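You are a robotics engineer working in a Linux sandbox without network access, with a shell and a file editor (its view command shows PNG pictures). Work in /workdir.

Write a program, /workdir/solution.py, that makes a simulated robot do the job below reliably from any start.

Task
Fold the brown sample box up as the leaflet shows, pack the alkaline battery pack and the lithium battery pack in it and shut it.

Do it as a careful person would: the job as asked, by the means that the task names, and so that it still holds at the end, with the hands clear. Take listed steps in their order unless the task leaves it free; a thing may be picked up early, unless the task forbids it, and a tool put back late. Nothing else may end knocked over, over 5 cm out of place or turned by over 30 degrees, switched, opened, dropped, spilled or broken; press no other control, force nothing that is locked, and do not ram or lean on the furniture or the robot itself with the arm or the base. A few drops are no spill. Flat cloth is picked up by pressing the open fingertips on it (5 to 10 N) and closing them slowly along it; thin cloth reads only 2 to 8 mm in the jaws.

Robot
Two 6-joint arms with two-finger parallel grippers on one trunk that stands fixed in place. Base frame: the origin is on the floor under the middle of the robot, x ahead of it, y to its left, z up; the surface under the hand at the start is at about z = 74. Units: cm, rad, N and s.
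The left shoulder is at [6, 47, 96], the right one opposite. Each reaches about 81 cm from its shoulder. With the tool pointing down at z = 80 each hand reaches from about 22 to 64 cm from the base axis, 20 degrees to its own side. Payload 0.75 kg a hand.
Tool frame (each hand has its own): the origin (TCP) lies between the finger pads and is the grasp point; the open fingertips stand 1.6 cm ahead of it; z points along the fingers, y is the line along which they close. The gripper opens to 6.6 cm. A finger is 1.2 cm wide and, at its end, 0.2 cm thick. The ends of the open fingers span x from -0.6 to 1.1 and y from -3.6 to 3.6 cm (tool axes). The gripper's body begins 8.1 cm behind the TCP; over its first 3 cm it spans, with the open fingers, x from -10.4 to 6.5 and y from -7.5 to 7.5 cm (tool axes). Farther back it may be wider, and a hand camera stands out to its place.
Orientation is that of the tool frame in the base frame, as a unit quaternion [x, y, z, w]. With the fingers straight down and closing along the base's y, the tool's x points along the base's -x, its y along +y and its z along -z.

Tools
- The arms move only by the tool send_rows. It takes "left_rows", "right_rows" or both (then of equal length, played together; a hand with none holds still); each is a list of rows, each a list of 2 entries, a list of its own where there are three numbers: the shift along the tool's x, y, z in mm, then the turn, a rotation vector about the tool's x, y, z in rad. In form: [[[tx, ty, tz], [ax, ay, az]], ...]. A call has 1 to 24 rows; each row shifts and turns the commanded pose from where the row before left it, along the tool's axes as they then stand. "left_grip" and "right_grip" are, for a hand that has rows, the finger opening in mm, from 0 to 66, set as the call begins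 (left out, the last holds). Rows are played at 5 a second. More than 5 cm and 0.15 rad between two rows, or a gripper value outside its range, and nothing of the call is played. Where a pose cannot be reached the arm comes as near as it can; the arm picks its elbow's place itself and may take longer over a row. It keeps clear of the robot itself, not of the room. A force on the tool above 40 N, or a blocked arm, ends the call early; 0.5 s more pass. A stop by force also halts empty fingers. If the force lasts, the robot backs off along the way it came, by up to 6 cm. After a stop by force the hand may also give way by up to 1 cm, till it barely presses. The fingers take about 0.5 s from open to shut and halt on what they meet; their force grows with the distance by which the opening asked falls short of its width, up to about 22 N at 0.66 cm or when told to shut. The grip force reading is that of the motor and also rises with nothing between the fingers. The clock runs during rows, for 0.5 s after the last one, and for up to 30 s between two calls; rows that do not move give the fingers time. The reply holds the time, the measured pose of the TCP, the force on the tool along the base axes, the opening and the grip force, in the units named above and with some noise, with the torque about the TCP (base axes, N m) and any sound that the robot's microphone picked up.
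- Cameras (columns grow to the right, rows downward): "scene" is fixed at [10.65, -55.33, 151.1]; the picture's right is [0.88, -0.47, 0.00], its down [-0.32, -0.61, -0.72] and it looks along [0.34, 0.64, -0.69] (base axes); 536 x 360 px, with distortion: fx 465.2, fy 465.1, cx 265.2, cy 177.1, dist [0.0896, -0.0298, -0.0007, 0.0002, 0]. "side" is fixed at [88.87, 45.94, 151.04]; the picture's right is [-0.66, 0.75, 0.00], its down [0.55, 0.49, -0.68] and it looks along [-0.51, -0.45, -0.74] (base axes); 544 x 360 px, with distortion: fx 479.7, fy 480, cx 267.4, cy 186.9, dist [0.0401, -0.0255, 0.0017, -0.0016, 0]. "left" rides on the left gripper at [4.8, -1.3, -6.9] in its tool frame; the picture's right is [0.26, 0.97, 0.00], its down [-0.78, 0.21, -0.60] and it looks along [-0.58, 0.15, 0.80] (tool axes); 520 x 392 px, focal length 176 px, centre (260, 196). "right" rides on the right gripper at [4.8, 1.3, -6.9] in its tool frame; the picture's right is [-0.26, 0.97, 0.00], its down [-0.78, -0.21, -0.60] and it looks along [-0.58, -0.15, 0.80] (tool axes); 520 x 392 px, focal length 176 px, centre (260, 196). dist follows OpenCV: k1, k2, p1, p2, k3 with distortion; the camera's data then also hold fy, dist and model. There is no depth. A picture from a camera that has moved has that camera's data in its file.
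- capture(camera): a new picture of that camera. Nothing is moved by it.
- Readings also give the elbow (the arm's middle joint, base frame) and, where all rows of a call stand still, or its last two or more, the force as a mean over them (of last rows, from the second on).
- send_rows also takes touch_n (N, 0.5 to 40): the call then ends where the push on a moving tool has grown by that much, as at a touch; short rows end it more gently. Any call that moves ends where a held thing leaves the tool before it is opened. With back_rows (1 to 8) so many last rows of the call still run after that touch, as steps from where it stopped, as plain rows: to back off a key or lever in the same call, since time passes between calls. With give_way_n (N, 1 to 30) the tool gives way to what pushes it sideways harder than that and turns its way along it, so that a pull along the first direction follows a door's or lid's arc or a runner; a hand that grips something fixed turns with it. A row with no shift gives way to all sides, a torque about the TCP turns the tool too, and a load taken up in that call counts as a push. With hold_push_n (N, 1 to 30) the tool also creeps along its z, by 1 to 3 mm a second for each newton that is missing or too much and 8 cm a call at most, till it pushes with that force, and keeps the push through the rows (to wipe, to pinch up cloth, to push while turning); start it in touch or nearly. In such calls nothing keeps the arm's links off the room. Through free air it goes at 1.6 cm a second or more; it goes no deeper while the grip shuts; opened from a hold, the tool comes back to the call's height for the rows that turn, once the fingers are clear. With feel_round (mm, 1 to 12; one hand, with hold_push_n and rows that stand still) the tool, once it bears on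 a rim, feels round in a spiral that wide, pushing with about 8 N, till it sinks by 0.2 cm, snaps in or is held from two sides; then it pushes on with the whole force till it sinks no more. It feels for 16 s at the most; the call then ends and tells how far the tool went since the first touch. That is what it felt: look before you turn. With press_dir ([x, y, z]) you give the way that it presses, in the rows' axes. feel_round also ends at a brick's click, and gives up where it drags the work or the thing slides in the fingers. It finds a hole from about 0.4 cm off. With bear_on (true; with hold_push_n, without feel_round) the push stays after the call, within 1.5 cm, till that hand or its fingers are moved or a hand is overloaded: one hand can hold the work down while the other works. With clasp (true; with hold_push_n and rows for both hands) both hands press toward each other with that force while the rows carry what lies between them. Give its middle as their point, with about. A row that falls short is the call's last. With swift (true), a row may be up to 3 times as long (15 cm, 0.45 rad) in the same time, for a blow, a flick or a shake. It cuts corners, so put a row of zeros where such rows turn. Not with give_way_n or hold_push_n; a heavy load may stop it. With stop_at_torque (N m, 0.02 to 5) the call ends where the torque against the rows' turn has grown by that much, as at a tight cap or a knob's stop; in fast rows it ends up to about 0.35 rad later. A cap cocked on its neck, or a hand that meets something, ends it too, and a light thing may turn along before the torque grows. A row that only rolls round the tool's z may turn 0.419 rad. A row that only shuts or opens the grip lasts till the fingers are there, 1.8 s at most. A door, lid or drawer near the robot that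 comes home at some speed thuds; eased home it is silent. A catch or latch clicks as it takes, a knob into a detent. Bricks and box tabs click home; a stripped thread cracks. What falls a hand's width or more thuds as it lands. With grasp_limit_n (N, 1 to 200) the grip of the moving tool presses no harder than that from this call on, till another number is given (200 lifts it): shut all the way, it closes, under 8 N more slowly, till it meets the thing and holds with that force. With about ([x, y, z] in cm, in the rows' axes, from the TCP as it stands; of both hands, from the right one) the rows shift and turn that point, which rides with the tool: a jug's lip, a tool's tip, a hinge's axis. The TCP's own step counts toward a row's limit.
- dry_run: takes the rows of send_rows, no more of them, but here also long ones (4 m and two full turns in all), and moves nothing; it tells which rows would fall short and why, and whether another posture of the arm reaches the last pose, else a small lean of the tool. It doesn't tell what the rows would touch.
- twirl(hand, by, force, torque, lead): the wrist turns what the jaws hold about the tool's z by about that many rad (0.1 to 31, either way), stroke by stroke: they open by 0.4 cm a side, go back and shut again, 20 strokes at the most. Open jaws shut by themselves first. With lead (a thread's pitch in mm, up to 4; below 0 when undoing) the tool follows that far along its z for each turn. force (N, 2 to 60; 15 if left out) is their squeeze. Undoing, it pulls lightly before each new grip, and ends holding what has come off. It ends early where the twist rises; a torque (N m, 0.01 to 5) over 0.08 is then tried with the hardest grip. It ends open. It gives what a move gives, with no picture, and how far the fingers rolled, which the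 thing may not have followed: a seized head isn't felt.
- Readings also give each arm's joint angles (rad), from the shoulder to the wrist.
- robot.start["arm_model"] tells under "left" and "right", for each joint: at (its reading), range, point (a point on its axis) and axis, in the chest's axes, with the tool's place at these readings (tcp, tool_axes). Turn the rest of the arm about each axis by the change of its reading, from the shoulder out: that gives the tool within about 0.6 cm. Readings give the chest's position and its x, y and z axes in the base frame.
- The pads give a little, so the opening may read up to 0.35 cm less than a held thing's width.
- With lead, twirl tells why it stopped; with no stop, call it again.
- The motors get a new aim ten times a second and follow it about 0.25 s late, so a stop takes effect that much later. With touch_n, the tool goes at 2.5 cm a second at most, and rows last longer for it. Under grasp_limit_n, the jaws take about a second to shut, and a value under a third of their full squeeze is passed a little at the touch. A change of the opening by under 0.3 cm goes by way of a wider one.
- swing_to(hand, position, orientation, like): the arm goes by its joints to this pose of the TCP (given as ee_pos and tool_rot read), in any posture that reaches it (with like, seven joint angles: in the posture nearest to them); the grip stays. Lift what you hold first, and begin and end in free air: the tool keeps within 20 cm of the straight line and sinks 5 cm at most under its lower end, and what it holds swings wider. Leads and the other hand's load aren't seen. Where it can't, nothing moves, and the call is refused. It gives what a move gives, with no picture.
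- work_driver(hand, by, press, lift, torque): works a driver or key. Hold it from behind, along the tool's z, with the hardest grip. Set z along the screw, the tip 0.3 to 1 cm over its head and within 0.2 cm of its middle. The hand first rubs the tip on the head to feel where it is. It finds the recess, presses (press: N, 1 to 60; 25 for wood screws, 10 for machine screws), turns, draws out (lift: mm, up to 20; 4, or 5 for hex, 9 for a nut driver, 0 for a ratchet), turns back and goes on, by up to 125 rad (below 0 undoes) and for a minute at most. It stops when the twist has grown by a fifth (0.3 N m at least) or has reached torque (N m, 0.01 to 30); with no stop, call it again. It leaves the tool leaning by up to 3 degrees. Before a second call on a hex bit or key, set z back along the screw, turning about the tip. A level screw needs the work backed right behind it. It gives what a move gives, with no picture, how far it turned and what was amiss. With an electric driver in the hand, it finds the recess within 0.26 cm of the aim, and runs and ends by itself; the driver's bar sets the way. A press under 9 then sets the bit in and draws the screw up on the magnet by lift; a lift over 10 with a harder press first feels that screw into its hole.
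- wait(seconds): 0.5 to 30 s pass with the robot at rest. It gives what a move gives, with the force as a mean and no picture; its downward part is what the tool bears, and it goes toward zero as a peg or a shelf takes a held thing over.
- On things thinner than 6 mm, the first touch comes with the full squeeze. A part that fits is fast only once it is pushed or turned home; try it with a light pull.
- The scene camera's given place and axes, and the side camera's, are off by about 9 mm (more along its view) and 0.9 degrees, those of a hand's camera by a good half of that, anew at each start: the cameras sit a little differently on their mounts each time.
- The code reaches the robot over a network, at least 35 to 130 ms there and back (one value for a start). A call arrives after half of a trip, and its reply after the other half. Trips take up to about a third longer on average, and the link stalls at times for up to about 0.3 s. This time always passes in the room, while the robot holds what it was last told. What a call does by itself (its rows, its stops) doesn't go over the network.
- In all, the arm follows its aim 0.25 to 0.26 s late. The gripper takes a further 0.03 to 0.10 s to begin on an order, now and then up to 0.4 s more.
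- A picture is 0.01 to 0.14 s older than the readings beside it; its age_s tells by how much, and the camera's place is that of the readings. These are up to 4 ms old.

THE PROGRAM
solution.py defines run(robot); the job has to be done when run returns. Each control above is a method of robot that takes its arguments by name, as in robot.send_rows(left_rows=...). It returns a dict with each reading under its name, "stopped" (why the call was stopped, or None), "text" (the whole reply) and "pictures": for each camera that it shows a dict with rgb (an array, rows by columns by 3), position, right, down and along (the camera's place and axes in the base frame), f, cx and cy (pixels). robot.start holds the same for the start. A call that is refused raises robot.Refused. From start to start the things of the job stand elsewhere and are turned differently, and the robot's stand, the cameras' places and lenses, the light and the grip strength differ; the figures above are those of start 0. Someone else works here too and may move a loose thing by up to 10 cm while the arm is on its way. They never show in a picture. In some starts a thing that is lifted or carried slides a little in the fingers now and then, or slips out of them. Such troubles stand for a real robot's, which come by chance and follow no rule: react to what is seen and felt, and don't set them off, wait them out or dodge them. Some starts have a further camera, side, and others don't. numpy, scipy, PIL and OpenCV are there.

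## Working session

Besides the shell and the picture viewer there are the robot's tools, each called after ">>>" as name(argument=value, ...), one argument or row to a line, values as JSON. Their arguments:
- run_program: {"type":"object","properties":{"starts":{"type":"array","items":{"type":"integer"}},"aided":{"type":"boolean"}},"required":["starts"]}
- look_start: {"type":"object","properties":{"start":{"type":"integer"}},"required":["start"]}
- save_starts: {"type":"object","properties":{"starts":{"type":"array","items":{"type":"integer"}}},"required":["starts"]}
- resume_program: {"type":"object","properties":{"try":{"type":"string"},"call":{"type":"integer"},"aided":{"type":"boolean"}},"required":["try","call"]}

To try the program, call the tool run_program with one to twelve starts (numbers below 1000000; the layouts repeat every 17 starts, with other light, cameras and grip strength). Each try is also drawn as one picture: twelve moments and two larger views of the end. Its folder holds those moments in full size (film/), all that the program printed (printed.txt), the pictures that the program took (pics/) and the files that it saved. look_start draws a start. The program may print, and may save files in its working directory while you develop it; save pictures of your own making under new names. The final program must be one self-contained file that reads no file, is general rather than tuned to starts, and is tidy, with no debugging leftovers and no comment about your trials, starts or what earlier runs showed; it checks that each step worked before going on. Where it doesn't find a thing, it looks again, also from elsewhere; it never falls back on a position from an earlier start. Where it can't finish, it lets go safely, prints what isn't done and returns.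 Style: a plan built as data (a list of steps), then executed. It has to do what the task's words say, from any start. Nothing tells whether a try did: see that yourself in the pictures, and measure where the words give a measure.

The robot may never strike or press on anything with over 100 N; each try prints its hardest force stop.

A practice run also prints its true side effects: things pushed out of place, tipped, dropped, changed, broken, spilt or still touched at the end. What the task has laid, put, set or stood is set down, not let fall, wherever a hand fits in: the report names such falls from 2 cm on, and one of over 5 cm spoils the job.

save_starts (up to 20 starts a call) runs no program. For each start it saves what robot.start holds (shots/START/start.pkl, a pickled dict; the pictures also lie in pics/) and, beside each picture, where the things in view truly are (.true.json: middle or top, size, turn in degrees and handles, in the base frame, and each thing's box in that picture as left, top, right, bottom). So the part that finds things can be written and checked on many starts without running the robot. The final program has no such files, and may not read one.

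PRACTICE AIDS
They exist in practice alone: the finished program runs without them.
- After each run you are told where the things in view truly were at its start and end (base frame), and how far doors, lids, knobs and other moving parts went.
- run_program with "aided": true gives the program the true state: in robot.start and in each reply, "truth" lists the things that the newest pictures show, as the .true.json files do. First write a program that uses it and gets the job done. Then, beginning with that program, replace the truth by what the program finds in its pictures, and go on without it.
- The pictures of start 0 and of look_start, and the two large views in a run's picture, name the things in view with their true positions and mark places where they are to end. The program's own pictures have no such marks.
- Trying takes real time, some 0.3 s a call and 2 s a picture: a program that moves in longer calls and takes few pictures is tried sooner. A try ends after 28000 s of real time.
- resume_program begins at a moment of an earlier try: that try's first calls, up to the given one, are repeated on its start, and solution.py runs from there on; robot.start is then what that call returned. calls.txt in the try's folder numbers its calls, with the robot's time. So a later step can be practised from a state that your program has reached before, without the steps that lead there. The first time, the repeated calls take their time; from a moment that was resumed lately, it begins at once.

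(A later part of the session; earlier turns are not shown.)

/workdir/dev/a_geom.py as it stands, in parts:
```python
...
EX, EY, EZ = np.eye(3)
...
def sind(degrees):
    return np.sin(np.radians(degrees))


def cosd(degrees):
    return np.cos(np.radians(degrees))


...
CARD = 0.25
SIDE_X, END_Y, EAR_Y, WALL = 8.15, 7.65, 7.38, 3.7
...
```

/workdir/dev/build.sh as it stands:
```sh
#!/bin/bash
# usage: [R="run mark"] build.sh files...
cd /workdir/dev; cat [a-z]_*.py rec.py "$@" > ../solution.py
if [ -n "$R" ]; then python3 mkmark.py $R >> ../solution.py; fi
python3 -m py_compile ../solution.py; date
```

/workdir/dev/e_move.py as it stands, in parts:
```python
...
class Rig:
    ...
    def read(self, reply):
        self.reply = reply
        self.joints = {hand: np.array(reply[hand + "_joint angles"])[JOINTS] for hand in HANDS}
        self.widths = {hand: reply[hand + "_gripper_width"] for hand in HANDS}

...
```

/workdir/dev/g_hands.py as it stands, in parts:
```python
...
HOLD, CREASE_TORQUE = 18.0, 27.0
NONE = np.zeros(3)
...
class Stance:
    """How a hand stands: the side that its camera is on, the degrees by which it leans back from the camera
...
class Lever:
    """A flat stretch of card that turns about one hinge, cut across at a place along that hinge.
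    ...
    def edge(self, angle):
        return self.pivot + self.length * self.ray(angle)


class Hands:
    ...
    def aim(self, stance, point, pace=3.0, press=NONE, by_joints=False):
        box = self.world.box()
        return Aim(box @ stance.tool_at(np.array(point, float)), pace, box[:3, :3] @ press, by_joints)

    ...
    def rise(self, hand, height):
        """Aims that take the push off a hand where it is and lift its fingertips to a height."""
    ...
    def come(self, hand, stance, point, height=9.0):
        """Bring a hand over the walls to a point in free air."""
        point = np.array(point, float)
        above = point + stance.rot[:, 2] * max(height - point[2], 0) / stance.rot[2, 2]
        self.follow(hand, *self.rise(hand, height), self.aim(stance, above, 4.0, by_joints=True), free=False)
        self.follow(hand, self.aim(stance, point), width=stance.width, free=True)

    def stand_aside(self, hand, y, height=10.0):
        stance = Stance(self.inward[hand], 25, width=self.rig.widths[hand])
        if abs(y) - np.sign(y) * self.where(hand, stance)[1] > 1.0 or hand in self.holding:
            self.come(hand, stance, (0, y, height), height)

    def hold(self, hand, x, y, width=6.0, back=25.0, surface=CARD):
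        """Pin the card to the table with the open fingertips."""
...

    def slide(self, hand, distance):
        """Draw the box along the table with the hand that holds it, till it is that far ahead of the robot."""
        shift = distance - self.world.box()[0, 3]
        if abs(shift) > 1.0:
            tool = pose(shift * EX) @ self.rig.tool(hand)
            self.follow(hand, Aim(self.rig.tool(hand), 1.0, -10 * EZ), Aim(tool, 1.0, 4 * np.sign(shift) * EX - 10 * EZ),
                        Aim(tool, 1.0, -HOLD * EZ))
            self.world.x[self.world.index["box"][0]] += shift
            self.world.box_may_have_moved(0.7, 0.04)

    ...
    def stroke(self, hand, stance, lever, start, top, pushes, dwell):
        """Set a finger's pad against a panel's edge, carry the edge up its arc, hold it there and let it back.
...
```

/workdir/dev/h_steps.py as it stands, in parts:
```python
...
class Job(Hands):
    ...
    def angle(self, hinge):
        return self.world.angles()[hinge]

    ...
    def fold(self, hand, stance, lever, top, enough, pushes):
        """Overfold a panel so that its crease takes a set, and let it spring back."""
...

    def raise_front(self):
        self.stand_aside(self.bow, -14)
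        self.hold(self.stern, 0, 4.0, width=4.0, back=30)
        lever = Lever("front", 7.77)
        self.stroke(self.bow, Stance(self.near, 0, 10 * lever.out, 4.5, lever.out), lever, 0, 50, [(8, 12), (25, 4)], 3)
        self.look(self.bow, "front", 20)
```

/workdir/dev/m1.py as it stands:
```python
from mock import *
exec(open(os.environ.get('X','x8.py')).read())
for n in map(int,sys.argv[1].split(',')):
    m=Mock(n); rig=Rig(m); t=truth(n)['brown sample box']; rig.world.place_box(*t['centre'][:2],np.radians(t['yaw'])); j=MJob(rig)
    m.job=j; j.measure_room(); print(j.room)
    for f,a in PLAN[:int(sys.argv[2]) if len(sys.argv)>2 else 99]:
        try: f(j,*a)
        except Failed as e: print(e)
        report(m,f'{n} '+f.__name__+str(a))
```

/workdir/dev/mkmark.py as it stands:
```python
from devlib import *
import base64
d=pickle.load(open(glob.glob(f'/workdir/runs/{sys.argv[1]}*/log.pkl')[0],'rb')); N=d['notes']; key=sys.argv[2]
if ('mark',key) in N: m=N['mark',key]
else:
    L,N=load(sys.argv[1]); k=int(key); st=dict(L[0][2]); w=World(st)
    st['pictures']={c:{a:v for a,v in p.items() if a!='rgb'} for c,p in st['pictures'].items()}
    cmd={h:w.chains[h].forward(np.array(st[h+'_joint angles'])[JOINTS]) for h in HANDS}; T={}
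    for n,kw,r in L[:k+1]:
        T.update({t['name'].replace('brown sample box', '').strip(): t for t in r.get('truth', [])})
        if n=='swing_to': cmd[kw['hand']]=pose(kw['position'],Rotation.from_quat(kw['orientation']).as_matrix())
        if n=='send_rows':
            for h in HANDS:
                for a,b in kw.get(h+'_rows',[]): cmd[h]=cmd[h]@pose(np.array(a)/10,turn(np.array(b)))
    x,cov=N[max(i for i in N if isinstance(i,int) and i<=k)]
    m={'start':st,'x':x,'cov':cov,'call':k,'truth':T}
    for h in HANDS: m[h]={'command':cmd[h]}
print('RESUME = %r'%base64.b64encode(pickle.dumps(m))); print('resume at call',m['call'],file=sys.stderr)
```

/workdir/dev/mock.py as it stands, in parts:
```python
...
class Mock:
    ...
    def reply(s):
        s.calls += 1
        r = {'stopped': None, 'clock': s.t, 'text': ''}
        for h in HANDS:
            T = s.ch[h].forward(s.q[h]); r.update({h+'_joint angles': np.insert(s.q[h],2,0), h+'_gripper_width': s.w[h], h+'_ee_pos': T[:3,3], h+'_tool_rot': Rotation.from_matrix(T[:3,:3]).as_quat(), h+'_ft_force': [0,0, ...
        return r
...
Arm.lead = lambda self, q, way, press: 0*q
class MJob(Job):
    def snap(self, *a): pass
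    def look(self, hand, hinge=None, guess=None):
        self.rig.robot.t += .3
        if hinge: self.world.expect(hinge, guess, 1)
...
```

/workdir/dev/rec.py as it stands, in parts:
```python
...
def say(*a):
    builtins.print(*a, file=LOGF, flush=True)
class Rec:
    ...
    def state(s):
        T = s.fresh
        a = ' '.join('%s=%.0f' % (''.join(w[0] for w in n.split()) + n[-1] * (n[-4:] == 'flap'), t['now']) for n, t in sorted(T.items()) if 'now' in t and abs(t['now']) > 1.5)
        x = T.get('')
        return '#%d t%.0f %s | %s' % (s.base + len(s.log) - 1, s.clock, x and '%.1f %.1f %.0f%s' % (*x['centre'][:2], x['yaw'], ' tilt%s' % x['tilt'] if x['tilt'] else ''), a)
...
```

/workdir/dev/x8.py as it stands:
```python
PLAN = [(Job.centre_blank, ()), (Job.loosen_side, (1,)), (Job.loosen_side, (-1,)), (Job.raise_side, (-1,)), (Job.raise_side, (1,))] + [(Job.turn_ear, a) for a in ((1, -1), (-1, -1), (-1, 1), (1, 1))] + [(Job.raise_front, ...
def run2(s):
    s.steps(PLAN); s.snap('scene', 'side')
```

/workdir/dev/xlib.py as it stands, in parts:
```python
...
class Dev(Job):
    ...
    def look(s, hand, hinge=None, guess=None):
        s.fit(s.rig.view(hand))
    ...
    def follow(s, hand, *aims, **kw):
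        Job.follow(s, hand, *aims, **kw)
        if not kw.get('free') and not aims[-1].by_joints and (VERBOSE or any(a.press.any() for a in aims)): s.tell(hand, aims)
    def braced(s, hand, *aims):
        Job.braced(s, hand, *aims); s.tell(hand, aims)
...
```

```bash
cd /workdir/dev; python3 - <<'EOF'
s=open('h_steps.py').read()
i=s.index('    def raise_front')
s=s[:i]+'''    def raise_front(self):
        self.stand_aside(self.bow, -14)
        self.hold(self.stern, 0, 4.0, width=4.0, back=30)
        lever = Lever("front", 7.77)
        if self.angle("front") < 10:
            self.stroke(self.bow, Stance(self.near, 0, 10 * lever.out, 4.5, lever.out), lever, 0, 50, [(8, 12), (25, 4)], 3)
            self.look(self.bow, "front", 20)
        self.fold(self.bow, Stance(self.near, 0, 20 * lever.out, 4.5, lever.out), lever, 92, 38, [(30, 4), (60, 0)])

    def lock_front(self):
        """One finger rolls the inner wall over while the other backs the front wall; then they squeeze its tabs home."""
        hand, width = self.bow, 3.4
        rolling = Stance(self.near, 0, -25 * EY, width, EY)
        lever = Lever("front", 7.77)

        def ray(angle):
            return sind(angle) * EY + cosd(angle) * EZ

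        def behind(angle):
            return lever.edge(angle) - 0.4 * EY - 1.3 * EZ

        def upon(angle):
            return lever.pivot + WALL * EZ + 0.7 * ray(0.55 * angle) + 2.3 * ray(angle) - 0.2 * ray(angle + 90)

        def backing(lean, height, press):
            return self.aim(Stance(self.near, 0, -lean * EY, width, -EY), (0, -END_Y - 0.15, height), 0.5, press)

        start = self.angle("front")
        self.come(hand, rolling, behind(start - 10) - EY, 11)
        self.look(hand)
        self.braced(hand, *[self.aim(rolling, behind(a), 1.0, 2 * EY) for a in np.linspace(start, 90, 4)],
                    *[self.aim(rolling, upon(a), 0.6, 5 * ray(a + 90)) for a in range(15, 91, 15)])
        self.look(hand)
        self.braced(hand, backing(25, 2.6, 3 * EY - 6 * EZ), backing(22, 1.4, 3 * EY - 6 * EZ), backing(0, 0.8, 3 * EY - 5 * EZ),
                    backing(0, 0.8, NONE))
        self.look(hand)
        self.follow(hand, *[self.aim(Stance(self.near), (0, -END_Y + 0.35, 0.8), 0.5)] * 6, width=0)
        say(self.rig.reply["text"][-300:], self.rig.widths, self.r.state())
        self.follow(hand, *[self.aim(Stance(self.near), (0, -END_Y + 0.35, 0.8), 0.5)] * 4, width=3)
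        self.follow(hand, *self.rise(hand, 9))
        self.look(hand)
'''
open('h_steps.py','w').write(s)
s=open('x8.py').read()
s=s.replace("[(Job.raise_front, ())]","[(Job.raise_front, ()), (Job.raise_front, ()), (Job.lock_front, ())]")
open('x8.py','w').write(s)
s=open('mock.py').read()
s=s.replace("class MJob(Job):","say=lambda *a: None\nclass MJob(Job):\n    class r:\n        state=lambda: ''")
open('mock.py','w').write(s)
EOF
python3 m1.py 6 | tail -3;  R="022 10" ./build.sh xlib.py x8.py
```

```text
6 turn_ear(1, 1) t=294 hands:4.1 lbox:1.0(f3-('side', -1)#97) rbox:1.2(f3-('ear', 1, 1)#101)
6 raise_front() t=343 hands:4.9 rbox:0.9(f3-('ear', 1, 1)#109)
6 raise_front() t=343 
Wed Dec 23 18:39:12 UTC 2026Traceback (most recent call last):
  File "/workdir/dev/m1.py", line 7, in <module>
    try: f(j,*a)
         ~^^^^^^
  File "sol", line 1011, in lock_front
NameError: name 'say' is not defined. Did you mean: 'ray'?
resume at call 147
```

```bash
cd /workdir/dev; sed -i 's/^say=lambda \*a: None$/import devlib; devlib.say = lambda *a: None/' mock.py; python3 m1.py 6 | tail -1
```

```text
6 lock_front() t=360 hands:1.2(rail-cam#127) lbox:-0.9(f3-inner#127) rbox:0.9(f3-('ear', 1, 1)#124)
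```

>>> resume_program(
  try="022_start6",
  call=147,
  aided=true,
)

```text
start 6: the program ran to its end; ended at 372 s after 15 calls; force stops 1, the hardest at 40 N; side effects: sample box is still touched; sample box inner is still touched; picture: runs/023_start6/film.png
truly, at the start (base frame, cm): brown sample box middle [43.4, -2.2, 74.1], turned -176.0 degrees; alkaline battery pack middle [34.4, 30.0, 74.9], turned 106.0 degrees; brown sample box inside top [43.4, -2.4, 74.3], turned -176.0 degrees; lithium battery pack middle [49.7, 22.7, 74.9], turned 64.0 degrees; brown sample box right side middle [33.4, -2.9, 74.1], turned to 0.0 degrees (shut 90.0, open 0.0); brown sample box right front ear middle [32.7, 6.6, 74.1], turned to 0.0 degrees (shut 90.0, open 0.0); brown sample box right back ear middle [34.1, -12.3, 74.1], turned to 0.0 degrees (shut 90.0, open 0.0); brown sample box front wall middle [42.7, 7.3, 74.1], turned to -0.0 degrees (shut 90.0, open 0.0); brown sample box back wall middle [44.1, -11.7, 74.1], turned to -0.0 degrees (shut 90.0, open 0.0); brown sample box wall top middle [42.6, 9.5, 74.1], turned to 0.0 degrees (shut 90.0, open 0.0); brown sample box inner wall middle [42.4, 11.6, 74.1], turned to 0.0 degrees (shut 90.0, open 0.0); brown sample box left side middle [53.4, -1.5, 74.1], turned to 0.0 degrees (shut 90.0, open 0.0); brown sample box right lid wing middle [35.7, -21.6, 74.1], turned to 0.0 degrees (shut 90.0, open 0.0); yellow t-shirt middle [61.5, 42.0, 75.1], its own corners (two of the hem, then the upper outer ends) [[73.5, 44.4, 75.3], [73.3, 37.8, 74.9], [64.7, 35.0, 74.9], [64.8, 49.2, 75.1]], the middle of its top edge [74.0, 42.2, 74.8], 27% lying open; brown sample box lid middle [44.8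, -20.7, 74.1], turned to -0.0 degrees (shut 90.0, open 0.0); brown sample box left front ear middle [52.7, 8.1, 74.1], turned to 0.0 degrees (shut 90.0, open 0.0)
truly, at the end (base frame, cm): brown sample box middle [40.3, -1.8, 74.1], turned -178.0 degrees; alkaline battery pack middle [34.4, 30.0, 74.9], turned 106.0 degrees; brown sample box inside top [40.3, -2.0, 74.3], turned -178.0 degrees; lithium battery pack middle [49.7, 22.7, 74.9], turned 64.0 degrees; brown sample box wall top middle [40.1, 4.7, 77.9], turned to 57.0 degrees (shut 90.0, open 0.0); brown sample box inner wall middle [40.1, 2.6, 78.3], turned to 12.3 degrees (shut 90.0, open 0.0); brown sample box front wall middle [40.1, 5.4, 76.0], turned to 101.8 degrees (shut 90.0, open 0.0); brown sample box back wall middle [40.5, -11.4, 74.1], turned to 0.2 degrees (shut 90.0, open 0.0); brown sample box right back ear middle [33.7, -9.4, 76.6], turned to 87.3 degrees (shut 90.0, open 0.0); brown sample box left back ear middle [47.1, -9.3, 76.5], turned to 82.6 degrees (shut 90.0, open 0.0); brown sample box left front ear middle [47.4, 3.9, 76.3], turned to 141.5 degrees (shut 90.0, open 0.0); brown sample box right front ear middle [32.7, 3.5, 76.3], turned to 142.9 degrees (shut 90.0, open 0.0); brown sample box right side middle [31.5, -2.1, 75.9], turned to 71.4 degrees (shut 90.0, open 0.0); brown sample box left side middle [48.9, -1.6, 75.9], turned to 72.9 degrees (shut 90.0, open 0.0); brown sample box lid middle [40.7, -20.4, 74.2], turned to -0.2 degrees (shut 90.0, open 0.0); brown sample box right lid wing middle [31.7, -20.9, 74.2], turned to 1.1 degrees (shut 90.0, open 0.0)
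truly, parts that move: brown sample box right side turns from 90 (shut) to 0 (open) degrees: 0 at the start, 0 to 83.9 on the way, 71.4 at the end; brown sample box right front ear turns from 90 (shut) to 0 (open) degrees: 0 at the start, -8.9 to 153.9 on the way, 142.9 at the end; brown sample box right back ear turns from 90 (shut) to 0 (open) degrees: 0 at the start, -8.9 to 150 on the way, 87.3 at the end; brown sample box front wall turns from 90 (shut) to 0 (open) degrees: -0 at the start, -0 to 101.8 on the way, 101.8 at the end; brown sample box back wall turns from 90 (shut) to 0 (open) degrees: -0 at the start, -0 to 0.3 on the way, 0.2 at the end; brown sample box wall top turns from 90 (shut) to 0 (open) degrees: 0 at the start, 0 to 57 on the way, 57 at the end; brown sample box inner wall turns from 90 (shut) to 0 (open) degrees: 0 at the start, -0.1 to 12.3 on the way, 12.3 at the end; brown sample box left side turns from 90 (shut) to 0 (open) degrees: 0 at the start, 0 to 80 on the way, 72.9 at the end
on the tool passed its limit at 40 N (the readings are from after the stop); the commanded pose is now the measured one
```

```bash
cd /workdir; cat runs/023*/log.txt | cut -c1-170
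```

```text
STEP 10 raise_front ()
  l 0.0 -12.9 2.0 e 0.1 0.5 0.2 F 8 -7 2 #152 t348 40.2 -0.5 -177 | fw=17 lbe=83 ls=68 rbe=87 rfe=90 rs=76
  l 0.0 -5.3 7.5 e -0.0 0.1 0.0 F 8 -11 3 #153 t352 40.1 -0.5 -177 | fw=86 iw=6 lbe=83 ls=68 rbe=87 rfe=90 rs=76 wt=7
  l -0.0 -13.9 8.6 e -0.1 -0.1 -0.2 F 1 1 -7 #155 t360 40.1 -0.5 -177 | fw=42 lbe=83 ls=68 rbe=87 rfe=90 rs=76
MARK 11 #156 t360 40.1 -0.5 -177 | fw=42 lbe=83 ls=68 rbe=87 rfe=90 rs=76
STEP 11 lock_front ()
   look left 0.67 40.5 -0.7 -0.03 182.3 #159 t363 40.1 -0.5 -177 | fw=42 lbe=83 lfe=87 ls=68 rbe=87 rfe=90 rs=76
  l 0.0 -6.4 3.8 e 0.2 0.6 0.3 F 7 -4 12 #160 t369 40.0 -1.0 -178 | fw=100 iw=12 lbe=83 lfe=130 ls=70 rbe=87 rfe=139 rs=74 wt=52
Traceback (most recent call last):
  File "solution.py", line 1110, in run
    try: run2(Dev(robot))
         ~~~~^^^^^^^^^^^^
  File "solution.py", line 1127, in run2
    s.steps(PLAN); s.snap('scene', 'side')
    ~~~~~~~^^^^^^
  File "solution.py", line 1107, in steps
    say('STEP', i, f.__name__, a); f(s, *a); s.done = i + 1; s.mark(str(i + 1))
                                   ~^^^^^^^
  File "solution.py", line 1007, in lock_front
    self.braced(hand, backing(25, 2.6, 3 * EY - 6 * EZ), backing(22, 1.4, 3 * EY - 6 * EZ), backing(0, 0.8, 3 * EY - 5 * EZ),
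    ~~~~~~~~~~~^^^^^^^^^^^^^^^^^^^^^^^^^^^^^^^^^^^^^^^^^^^^^^^^^^^^^^^^^^^^^^^^^^^^^^^^^^^^^^^^^^^^^^^^^^^^^^^^^^^^^^^^^^^^^^
  File "solution.py", line 1100, in braced
    Job.braced(s, hand, *aims); s.tell(hand, aims)
    ~~~~~~~~~~^^^^^^^^^^^^^^^^
  File "solution.py", line 837, in braced
    self.rig.move({hand: aims, holder: [brace]})
    ~~~~~~~~~~~~~^^^^^^^^^^^^^^^^^^^^^^^^^^^^^^^
  File "solution.py", line 713, in move
    raise Failed(f"a move was stopped: {trouble}")
<run_path>.Failed: a move was stopped: stopped in row 9 (left hand): the force on the tool passed its limit at 40 N (the readings are from after the stop); the commanded 
```

```bash
cd /workdir/dev; python3 - <<'EOF'
s=open('h_steps.py').read()
s=s.replace('''        start = self.angle("front")
        self.come(hand, rolling''','''        self.stand_aside(hand, -14)
        self.clamp(self.stern, self.near * SIDE_X + 2.5 * EY)
        start = self.angle("front")
        self.come(hand, rolling''')
s=s.replace('lever = Lever("front", 7.77)\n\n        def ray','lever = Lever("front", 7.77, 2 * self.near[0])\n\n        def ray')
s=s.replace("(0, -END_Y - 0.15, height)","(lever.pivot[0], -END_Y - 0.15, height)").replace("(0, -END_Y + 0.35, 0.8)","(lever.pivot[0], -END_Y + 0.35, 0.8)")
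open('h_steps.py','w').write(s)
s=open('g_hands.py').read()
s=s.replace('''    def slide(''','''    def clamp(self, hand, foot):
        """Take a side between the fingers, which sets it upright, and press the box down there."""
        stance, out = Stance(self.inward[hand], 25, width=4.0), np.sign(foot[0]) * EX
        self.come(hand, stance, foot + 0.7 * out + 5.5 * EZ)
        self.look(hand)
        self.follow(hand, self.aim(stance, foot + 0.5 * out + 0.9 * EZ, 1.5))
        self.follow(hand, *[self.aim(stance, foot + 0.7 * EZ, 0.3)] * 4, width=0)
        self.follow(hand, self.aim(stance, foot + CARD * EZ, 0.5, -HOLD * EZ))
        self.holding[hand] = stance, foot + CARD * EZ

    def slide(''')
open('g_hands.py','w').write(s)
EOF
python3 m1.py 6 | tail -1;  R="023 11" ./build.sh xlib.py x8.py
```

```text
6 lock_front() t=369 hands:1.2(rail-cam#132) lbox:-0.9(f3-inner#132) rbox:0.9(f3-('side', 1)#135)
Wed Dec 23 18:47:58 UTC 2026resume at call 156
```

>>> resume_program(
  try="023_start6",
  call=156,
  aided=true,
)

```text
start 6: the program ran to its end; ended at 381 s after 12 calls; force stops 1, the hardest at 40 N; side effects: sample box front is still touched; sample box inner is still touched; sample box right side is still touched; picture: runs/024_start6/film.png
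truly, at the start (base frame, cm): brown sample box middle [43.4, -2.2, 74.1], turned -176.0 degrees; alkaline battery pack middle [34.4, 30.0, 74.9], turned 106.0 degrees; brown sample box inside top [43.4, -2.4, 74.3], turned -176.0 degrees; lithium battery pack middle [49.7, 22.7, 74.9], turned 64.0 degrees; brown sample box right side middle [33.4, -2.9, 74.1], turned to 0.0 degrees (shut 90.0, open 0.0); brown sample box right front ear middle [32.7, 6.6, 74.1], turned to 0.0 degrees (shut 90.0, open 0.0); brown sample box right back ear middle [34.1, -12.3, 74.1], turned to 0.0 degrees (shut 90.0, open 0.0); brown sample box front wall middle [42.7, 7.3, 74.1], turned to -0.0 degrees (shut 90.0, open 0.0); brown sample box back wall middle [44.1, -11.7, 74.1], turned to -0.0 degrees (shut 90.0, open 0.0); brown sample box wall top middle [42.6, 9.5, 74.1], turned to 0.0 degrees (shut 90.0, open 0.0); brown sample box inner wall middle [42.4, 11.6, 74.1], turned to 0.0 degrees (shut 90.0, open 0.0); brown sample box left side middle [53.4, -1.5, 74.1], turned to 0.0 degrees (shut 90.0, open 0.0); brown sample box right lid wing middle [35.7, -21.6, 74.1], turned to 0.0 degrees (shut 90.0, open 0.0); yellow t-shirt middle [61.5, 42.0, 75.1], its own corners (two of the hem, then the upper outer ends) [[73.5, 44.4, 75.3], [73.3, 37.8, 74.9], [64.7, 35.0, 74.9], [64.8, 49.2, 75.1]], the middle of its top edge [74.0, 42.2, 74.8], 27% lying open; brown sample box lid middle [44.8, -20.7, 74.1], turned to -0.0 degrees (shut 90.0, open 0.0); brown sample box left front ear middle [52.7, 8.1, 74.1], turned to 0.0 degrees (shut 90.0, open 0.0)
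truly, at the end (base frame, cm): brown sample box middle [40.2, -0.8, 74.1], turned -179.0 degrees; alkaline battery pack middle [34.4, 30.0, 74.9], turned 106.0 degrees; brown sample box inside top [40.3, -1.0, 74.3], turned -179.0 degrees; lithium battery pack middle [49.7, 22.7, 74.9], turned 64.0 degrees; brown sample box wall top middle [40.1, 6.5, 78.2], turned to 24.9 degrees (shut 90.0, open 0.0); brown sample box inner wall middle [40.2, 4.5, 78.3], turned to 66.3 degrees (shut 90.0, open 0.0); brown sample box right side middle [32.1, -0.9, 76.0], turned to 89.9 degrees (shut 90.0, open 0.0); brown sample box front wall middle [40.1, 6.8, 76.0], turned to 92.9 degrees (shut 90.0, open 0.0); brown sample box right back ear middle [34.3, -8.3, 76.0], turned to 87.3 degrees (shut 90.0, open 0.0); brown sample box right front ear middle [33.3, 4.5, 76.0], turned to 147.1 degrees (shut 90.0, open 0.0); brown sample box left front ear middle [46.7, 6.1, 76.5], turned to 104.2 degrees (shut 90.0, open 0.0); brown sample box back wall middle [40.4, -10.3, 74.1], turned to 0.1 degrees (shut 90.0, open 0.0); brown sample box left side middle [48.9, -0.7, 75.9], turned to 73.3 degrees (shut 90.0, open 0.0); brown sample box left back ear middle [47.0, -8.3, 76.5], turned to 82.6 degrees (shut 90.0, open 0.0); brown sample box right lid wing middle [31.5, -19.7, 74.2], turned to 1.1 degrees (shut 90.0, open 0.0); brown sample box lid middle [40.5, -19.3, 74.2], turned to -0.1 degrees (shut 90.0, open 0.0)
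truly, parts that move: brown sample box right side turns from 90 (shut) to 0 (open) degrees: 0 at the start, 0 to 90.4 on the way, 89.9 at the end; brown sample box right front ear turns from 90 (shut) to 0 (open) degrees: 0 at the start, 0 to 149.3 on the way, 147.1 at the end; brown sample box right back ear turns from 90 (shut) to 0 (open) degrees: 0 at the start, 0 to 87.4 on the way, 87.3 at the end; brown sample box front wall turns from 90 (shut) to 0 (open) degrees: -0 at the start, -0 to 93.2 on the way, 92.9 at the end; brown sample box back wall turns from 90 (shut) to 0 (open) degrees: -0 at the start, -0 to 0.4 on the way, 0.1 at the end; brown sample box wall top turns from 90 (shut) to 0 (open) degrees: 0 at the start, 0 to 25.7 on the way, 24.9 at the end; brown sample box inner wall turns from 90 (shut) to 0 (open) degrees: 0 at the start, 0 to 66.3 on the way, 66.3 at the end; brown sample box left side turns from 90 (shut) to 0 (open) degrees: 0 at the start, 0 to 73.3 on the way, 73.3 at the end
on the tool passed its limit at 40 N (the readings are from after the stop); the commanded pose is now the measured one
```

```bash
cd /workdir; cat runs/024*/log.txt | cut -c1-170 | grep -v '^ *\(File\|~\|\^\)'
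```

```text
STEP 11 lock_front ()
   look right 0.77 40.5 -0.7 -0.04 183.1 #159 t364 40.1 -0.5 -177 | fw=42 lbe=83 ls=68 rbe=87 rfe=90 rs=76
  r 8.1 2.5 0.6 e 0.0 -0.2 0.8 F 7 5 29 #162 t369 40.0 -0.5 -178 | fw=42 lbe=83 ls=68 rbe=87 rfe=90 rs=90
   look left 0.67 40.5 -0.8 -0.04 182.5 #165 t372 40.0 -0.5 -178 | fw=42 lbe=83 ls=68 rbe=87 rfe=90 rs=90
  l 2.0 -6.4 3.8 e -0.1 -0.3 0.4 F 11 -18 18 #166 t378 40.0 -0.5 -178 | fw=93 iw=55 lbe=83 ls=71 rbe=87 rfe=149 rs=90 wt=26
Traceback (most recent call last):
<run_path>.Failed: a move was stopped: stopped in row 8 (left hand): the force on the tool passed its limit at 40 N (the readings are from after the stop); the commanded 
```

```bash
cd /workdir; ls; ls dev; wc -l dev/*.py; cat dev/build.sh
```

```text
__pycache__
dev
pics
runs
shots
solution.py
start0
v
a_geom.py
an8.py
b_arm.py
build.sh
c_world.py
clear.py
d_fit.py
devlib.py
e_move.py
g_hands.py
h_steps.py
m1.py
mkmark.py
mock.py
mont.py
o1.py
old
rec.py
x10.py
x8.py
xlib.py
  144 dev/a_geom.py
   10 dev/an8.py
   53 dev/b_arm.py
  173 dev/c_world.py
   25 dev/clear.py
  190 dev/d_fit.py
   27 dev/devlib.py
  157 dev/e_move.py
  161 dev/g_hands.py
  148 dev/h_steps.py
    9 dev/m1.py
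   18 dev/mkmark.py
   58 dev/mock.py
   13 dev/mont.py
   25 dev/o1.py
   37 dev/rec.py
   21 dev/x10.py
    3 dev/x8.py
   73 dev/xlib.py
 1345 total
#!/bin/bash
# usage: [R="run mark"] build.sh files...
cd /workdir/dev; cat [a-z]_*.py rec.py "$@" > ../solution.py
if [ -n "$R" ]; then python3 mkmark.py $R >> ../solution.py; fi
python3 -m py_compile ../solution.py; date
```

```bash
cd /workdir/dev; cat a_geom.py b_arm.py
```

```text
"""Fold the sample box, pack both battery packs in it and shut it.

Lengths are in cm, hinge angles in degrees. The box frame has its origin on the
table under the middle of the box's floor, y toward the lid and z up.
"""
import cv2
import numpy as np
from scipy.ndimage import gaussian_filter, map_coordinates
from scipy.spatial.transform import Rotation

HANDS = ("left", "right")
TABLE_Z = 74.0
EX, EY, EZ = np.eye(3)


class Failed(Exception):
    """A step could not be done."""


# ---------------------------------------------------------------- geometry

def unit(v):
    v = np.asarray(v, float)
    return v / np.linalg.norm(v)


def skew(v):
    return np.array([[0, -v[2], v[1]], [v[2], 0, -v[0]], [-v[1], v[0], 0]])


def turn(rotvec):
    """Rotation matrix of a rotation vector."""
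    k = skew(rotvec)
    a = np.linalg.norm(rotvec)
    if a < 1e-9:
        return np.eye(3) + k
    return np.eye(3) + np.sin(a) / a * k + (1 - np.cos(a)) / a ** 2 * k @ k


def rotvec_of(rot):
    return Rotation.from_matrix(rot).as_rotvec()


def pose(position=(0, 0, 0), rot=np.eye(3)):
    t = np.eye(4)
    t[:3, :3], t[:3, 3] = rot, position
    return t


def inverse(t):
    return pose(-t[:3, :3].T @ t[:3, 3], t[:3, :3].T)


def apply(t, points):
    return np.asarray(points, float) @ t[:3, :3].T + t[:3, 3]


def about(point, rotvec):
    """The turn by rotvec about an axis through point."""
    rot = turn(rotvec)
    return pose(point - rot @ point, rot)


def nudge(six):
    return pose(six[:3], turn(six[3:]))


def gap(a, b):
    """Shift and turn that lead from pose a to pose b, along the outer axes."""
    return np.r_[b[:3, 3] - a[:3, 3], rotvec_of(b[:3, :3] @ a[:3, :3].T)]


def blend(a, b, share):
    d = gap(a, b) * share
    return pose(a[:3, 3] + d[:3], turn(d[3:]) @ a[:3, :3])


def sind(degrees):
    return np.sin(np.radians(degrees))


def cosd(degrees):
    return np.cos(np.radians(degrees))


# ---------------------------------------------------------------- the blank

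CARD = 0.25
SIDE_X, END_Y, EAR_Y, WALL = 8.15, 7.65, 7.38, 3.7
TOP_Y, INNER_Y, LID_Y, FLAP_Y, WING_X = -11.35, -12.05, 11.35, 25.6, 7.8


def both_halves(half):
    return half + [(-x, y) for x, y in reversed(half)]


def blank_panels():
    """name -> (parent, point on the hinge, hinge axis, outline when flat)."""
    panels = {
        "floor": (None, (0, 0), EX, both_halves([(SIDE_X, -END_Y), (SIDE_X, END_Y)])),
        "front": ("floor", (0, -END_Y), -EX, both_halves([(8.28, TOP_Y), (8.28, -END_Y)])),
        "top": ("front", (0, TOP_Y), -EX, both_halves([(7.88, INNER_Y), (7.93, TOP_Y)])),
        "inner": ("top", (0, INNER_Y), -EX, both_halves(
            [(2.75, -15.42), (2.9, -15.7), (6.1, -15.7), (6.25, -15.42), (7.63, -15.42), (7.88, INNER_Y)])),
        "back": ("floor", (0, END_Y), EX, both_halves([(8.25, END_Y), (8.25, LID_Y)])),
        "lid": ("back", (0, LID_Y), EX, both_halves([(WING_X, LID_Y), (WING_X, FLAP_Y)])),
        "flap": ("lid", (0, FLAP_Y), EX, both_halves([(7.33, FLAP_Y), (6.1, 28.5)])),
    }
    ear = [(8.47, EAR_Y), (11.73, EAR_Y), (11.73, 9.95), (10.72, 11.85), (8.47, 11.85)]
    wing = [(WING_X, 12.05), (8.4, 12.15), (9.2, 12.7), (10.1, 13.75), (10.7, 15.0),
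            (10.7, 23.85), (WING_X, 25.0)]
    for s in (1, -1):
        side = [(SIDE_X, -EAR_Y), (11.9, -EAR_Y), (11.9, EAR_Y), (SIDE_X, EAR_Y)]
        panels["side", s] = ("floor", (s * SIDE_X, 0), -s * EY, [(s * x, y) for x, y in side])
        panels["wing", s] = ("lid", (s * WING_X, 0), -s * EY, [(s * x, y) for x, y in wing])
        for e in (1, -1):
            panels["ear", s, e] = (("side", s), (0, e * EAR_Y), e * EX, [(s * x, e * y) for x, y in ear])
    return panels


PANELS = blank_panels()
NAMES = list(PANELS)
HINGES = NAMES[1:]
SLOTS = [[(s * x, y) for x, y in ((2.68, -7.13), (6.33, -7.13), (6.33, -6.65), (2.68, -6.65))] for s in (1, -1)]


def hinge_point(name):
    return np.array([*PANELS[name][1], CARD / 2])


def panel_poses(angles):
    """Where each panel is carried from its flat place, in the box frame."""
    poses = {"floor": np.eye(4)}
    for name in HINGES:
        parent, _, axis, _ = PANELS[name]
        poses[name] = poses[parent] @ about(hinge_point(name), np.radians(angles.get(name, 0)) * axis)
    return poses


def lineage(name):
    """The hinges between the floor and this panel."""
    return [] if name == "floor" else lineage(PANELS[name][0]) + [name]


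# ---------------------------------------------------------------- the arms

JOINTS = [0, 1, 3, 4, 5, 6]
TIP_X, TIP_Z, TIP_HALF = 0.39, 1.6, 0.5


class Chain:
    """Kinematics of one arm, as its motors read."""

    def __init__(self, start, hand):
        model = start["arm_model"][hand]
        chest = pose(start["chest position"], Rotation.from_matrix(np.transpose(start["chest axes"])).as_matrix())
        self.at = np.array(model["at"])[JOINTS]
        self.low, self.high = np.array(model["range"])[JOINTS].T
        self.points = apply(chest, np.array(model["point"])[JOINTS])
        self.axes = np.array([unit(a) for a in np.array(model["axis"])[JOINTS]]) @ chest[:3, :3].T
        self.tool = chest @ pose(model["tcp"], Rotation.from_matrix(np.transpose(model["tool_axes"])).as_matrix())

    def links(self, q):
        """The tool's pose, and each joint's place and axis."""
        t, points, axes = np.eye(4), [], []
        for point, axis, angle in zip(self.points, self.axes, q - self.at):
            points.append(apply(t, point))
            axes.append(t[:3, :3] @ axis)
            t = t @ about(point, axis * angle)
        return t @ self.tool, np.array(points), np.array(axes)

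    def forward(self, q):
        return self.links(q)[0]

    def weight_levers(self, q):
        """How hard the arm's own weight bears on each joint; about 1 at the shoulder at full reach."""
        tool, points, axes = self.links(q)
        middles = (points[1] + points[2]) / 2, (points[2] + points[4]) / 2, (points[4] + tool[:3, 3]) / 2
        levers = np.zeros(6)
        for middle, last in zip(middles, (1, 2, 5)):
            levers[:last + 1] += (np.cross(middle - points, -EZ) * axes).sum(1)[:last + 1] / 120
        return levers

    def solve(self, target, q):
        """Joint angles near q for a tool pose, and by how much they miss it."""
        scale = np.array([1, 1, 1, 20, 20, 20])
        for _ in range(60):
            tool, points, axes = self.links(q)
            miss = gap(tool, target) * scale
            if np.linalg.norm(miss) < 0.005:
                break
            jac = np.hstack([np.cross(axes, tool[:3, 3] - points), 20 * axes]).T
            step = np.linalg.solve(jac.T @ jac + 0.5 * np.eye(6), jac.T @ miss)
            q = np.clip(q + step * min(1, 0.3 / np.abs(step).max()), self.low + 0.06, self.high - 0.06)
        return q, np.linalg.norm(miss)
```

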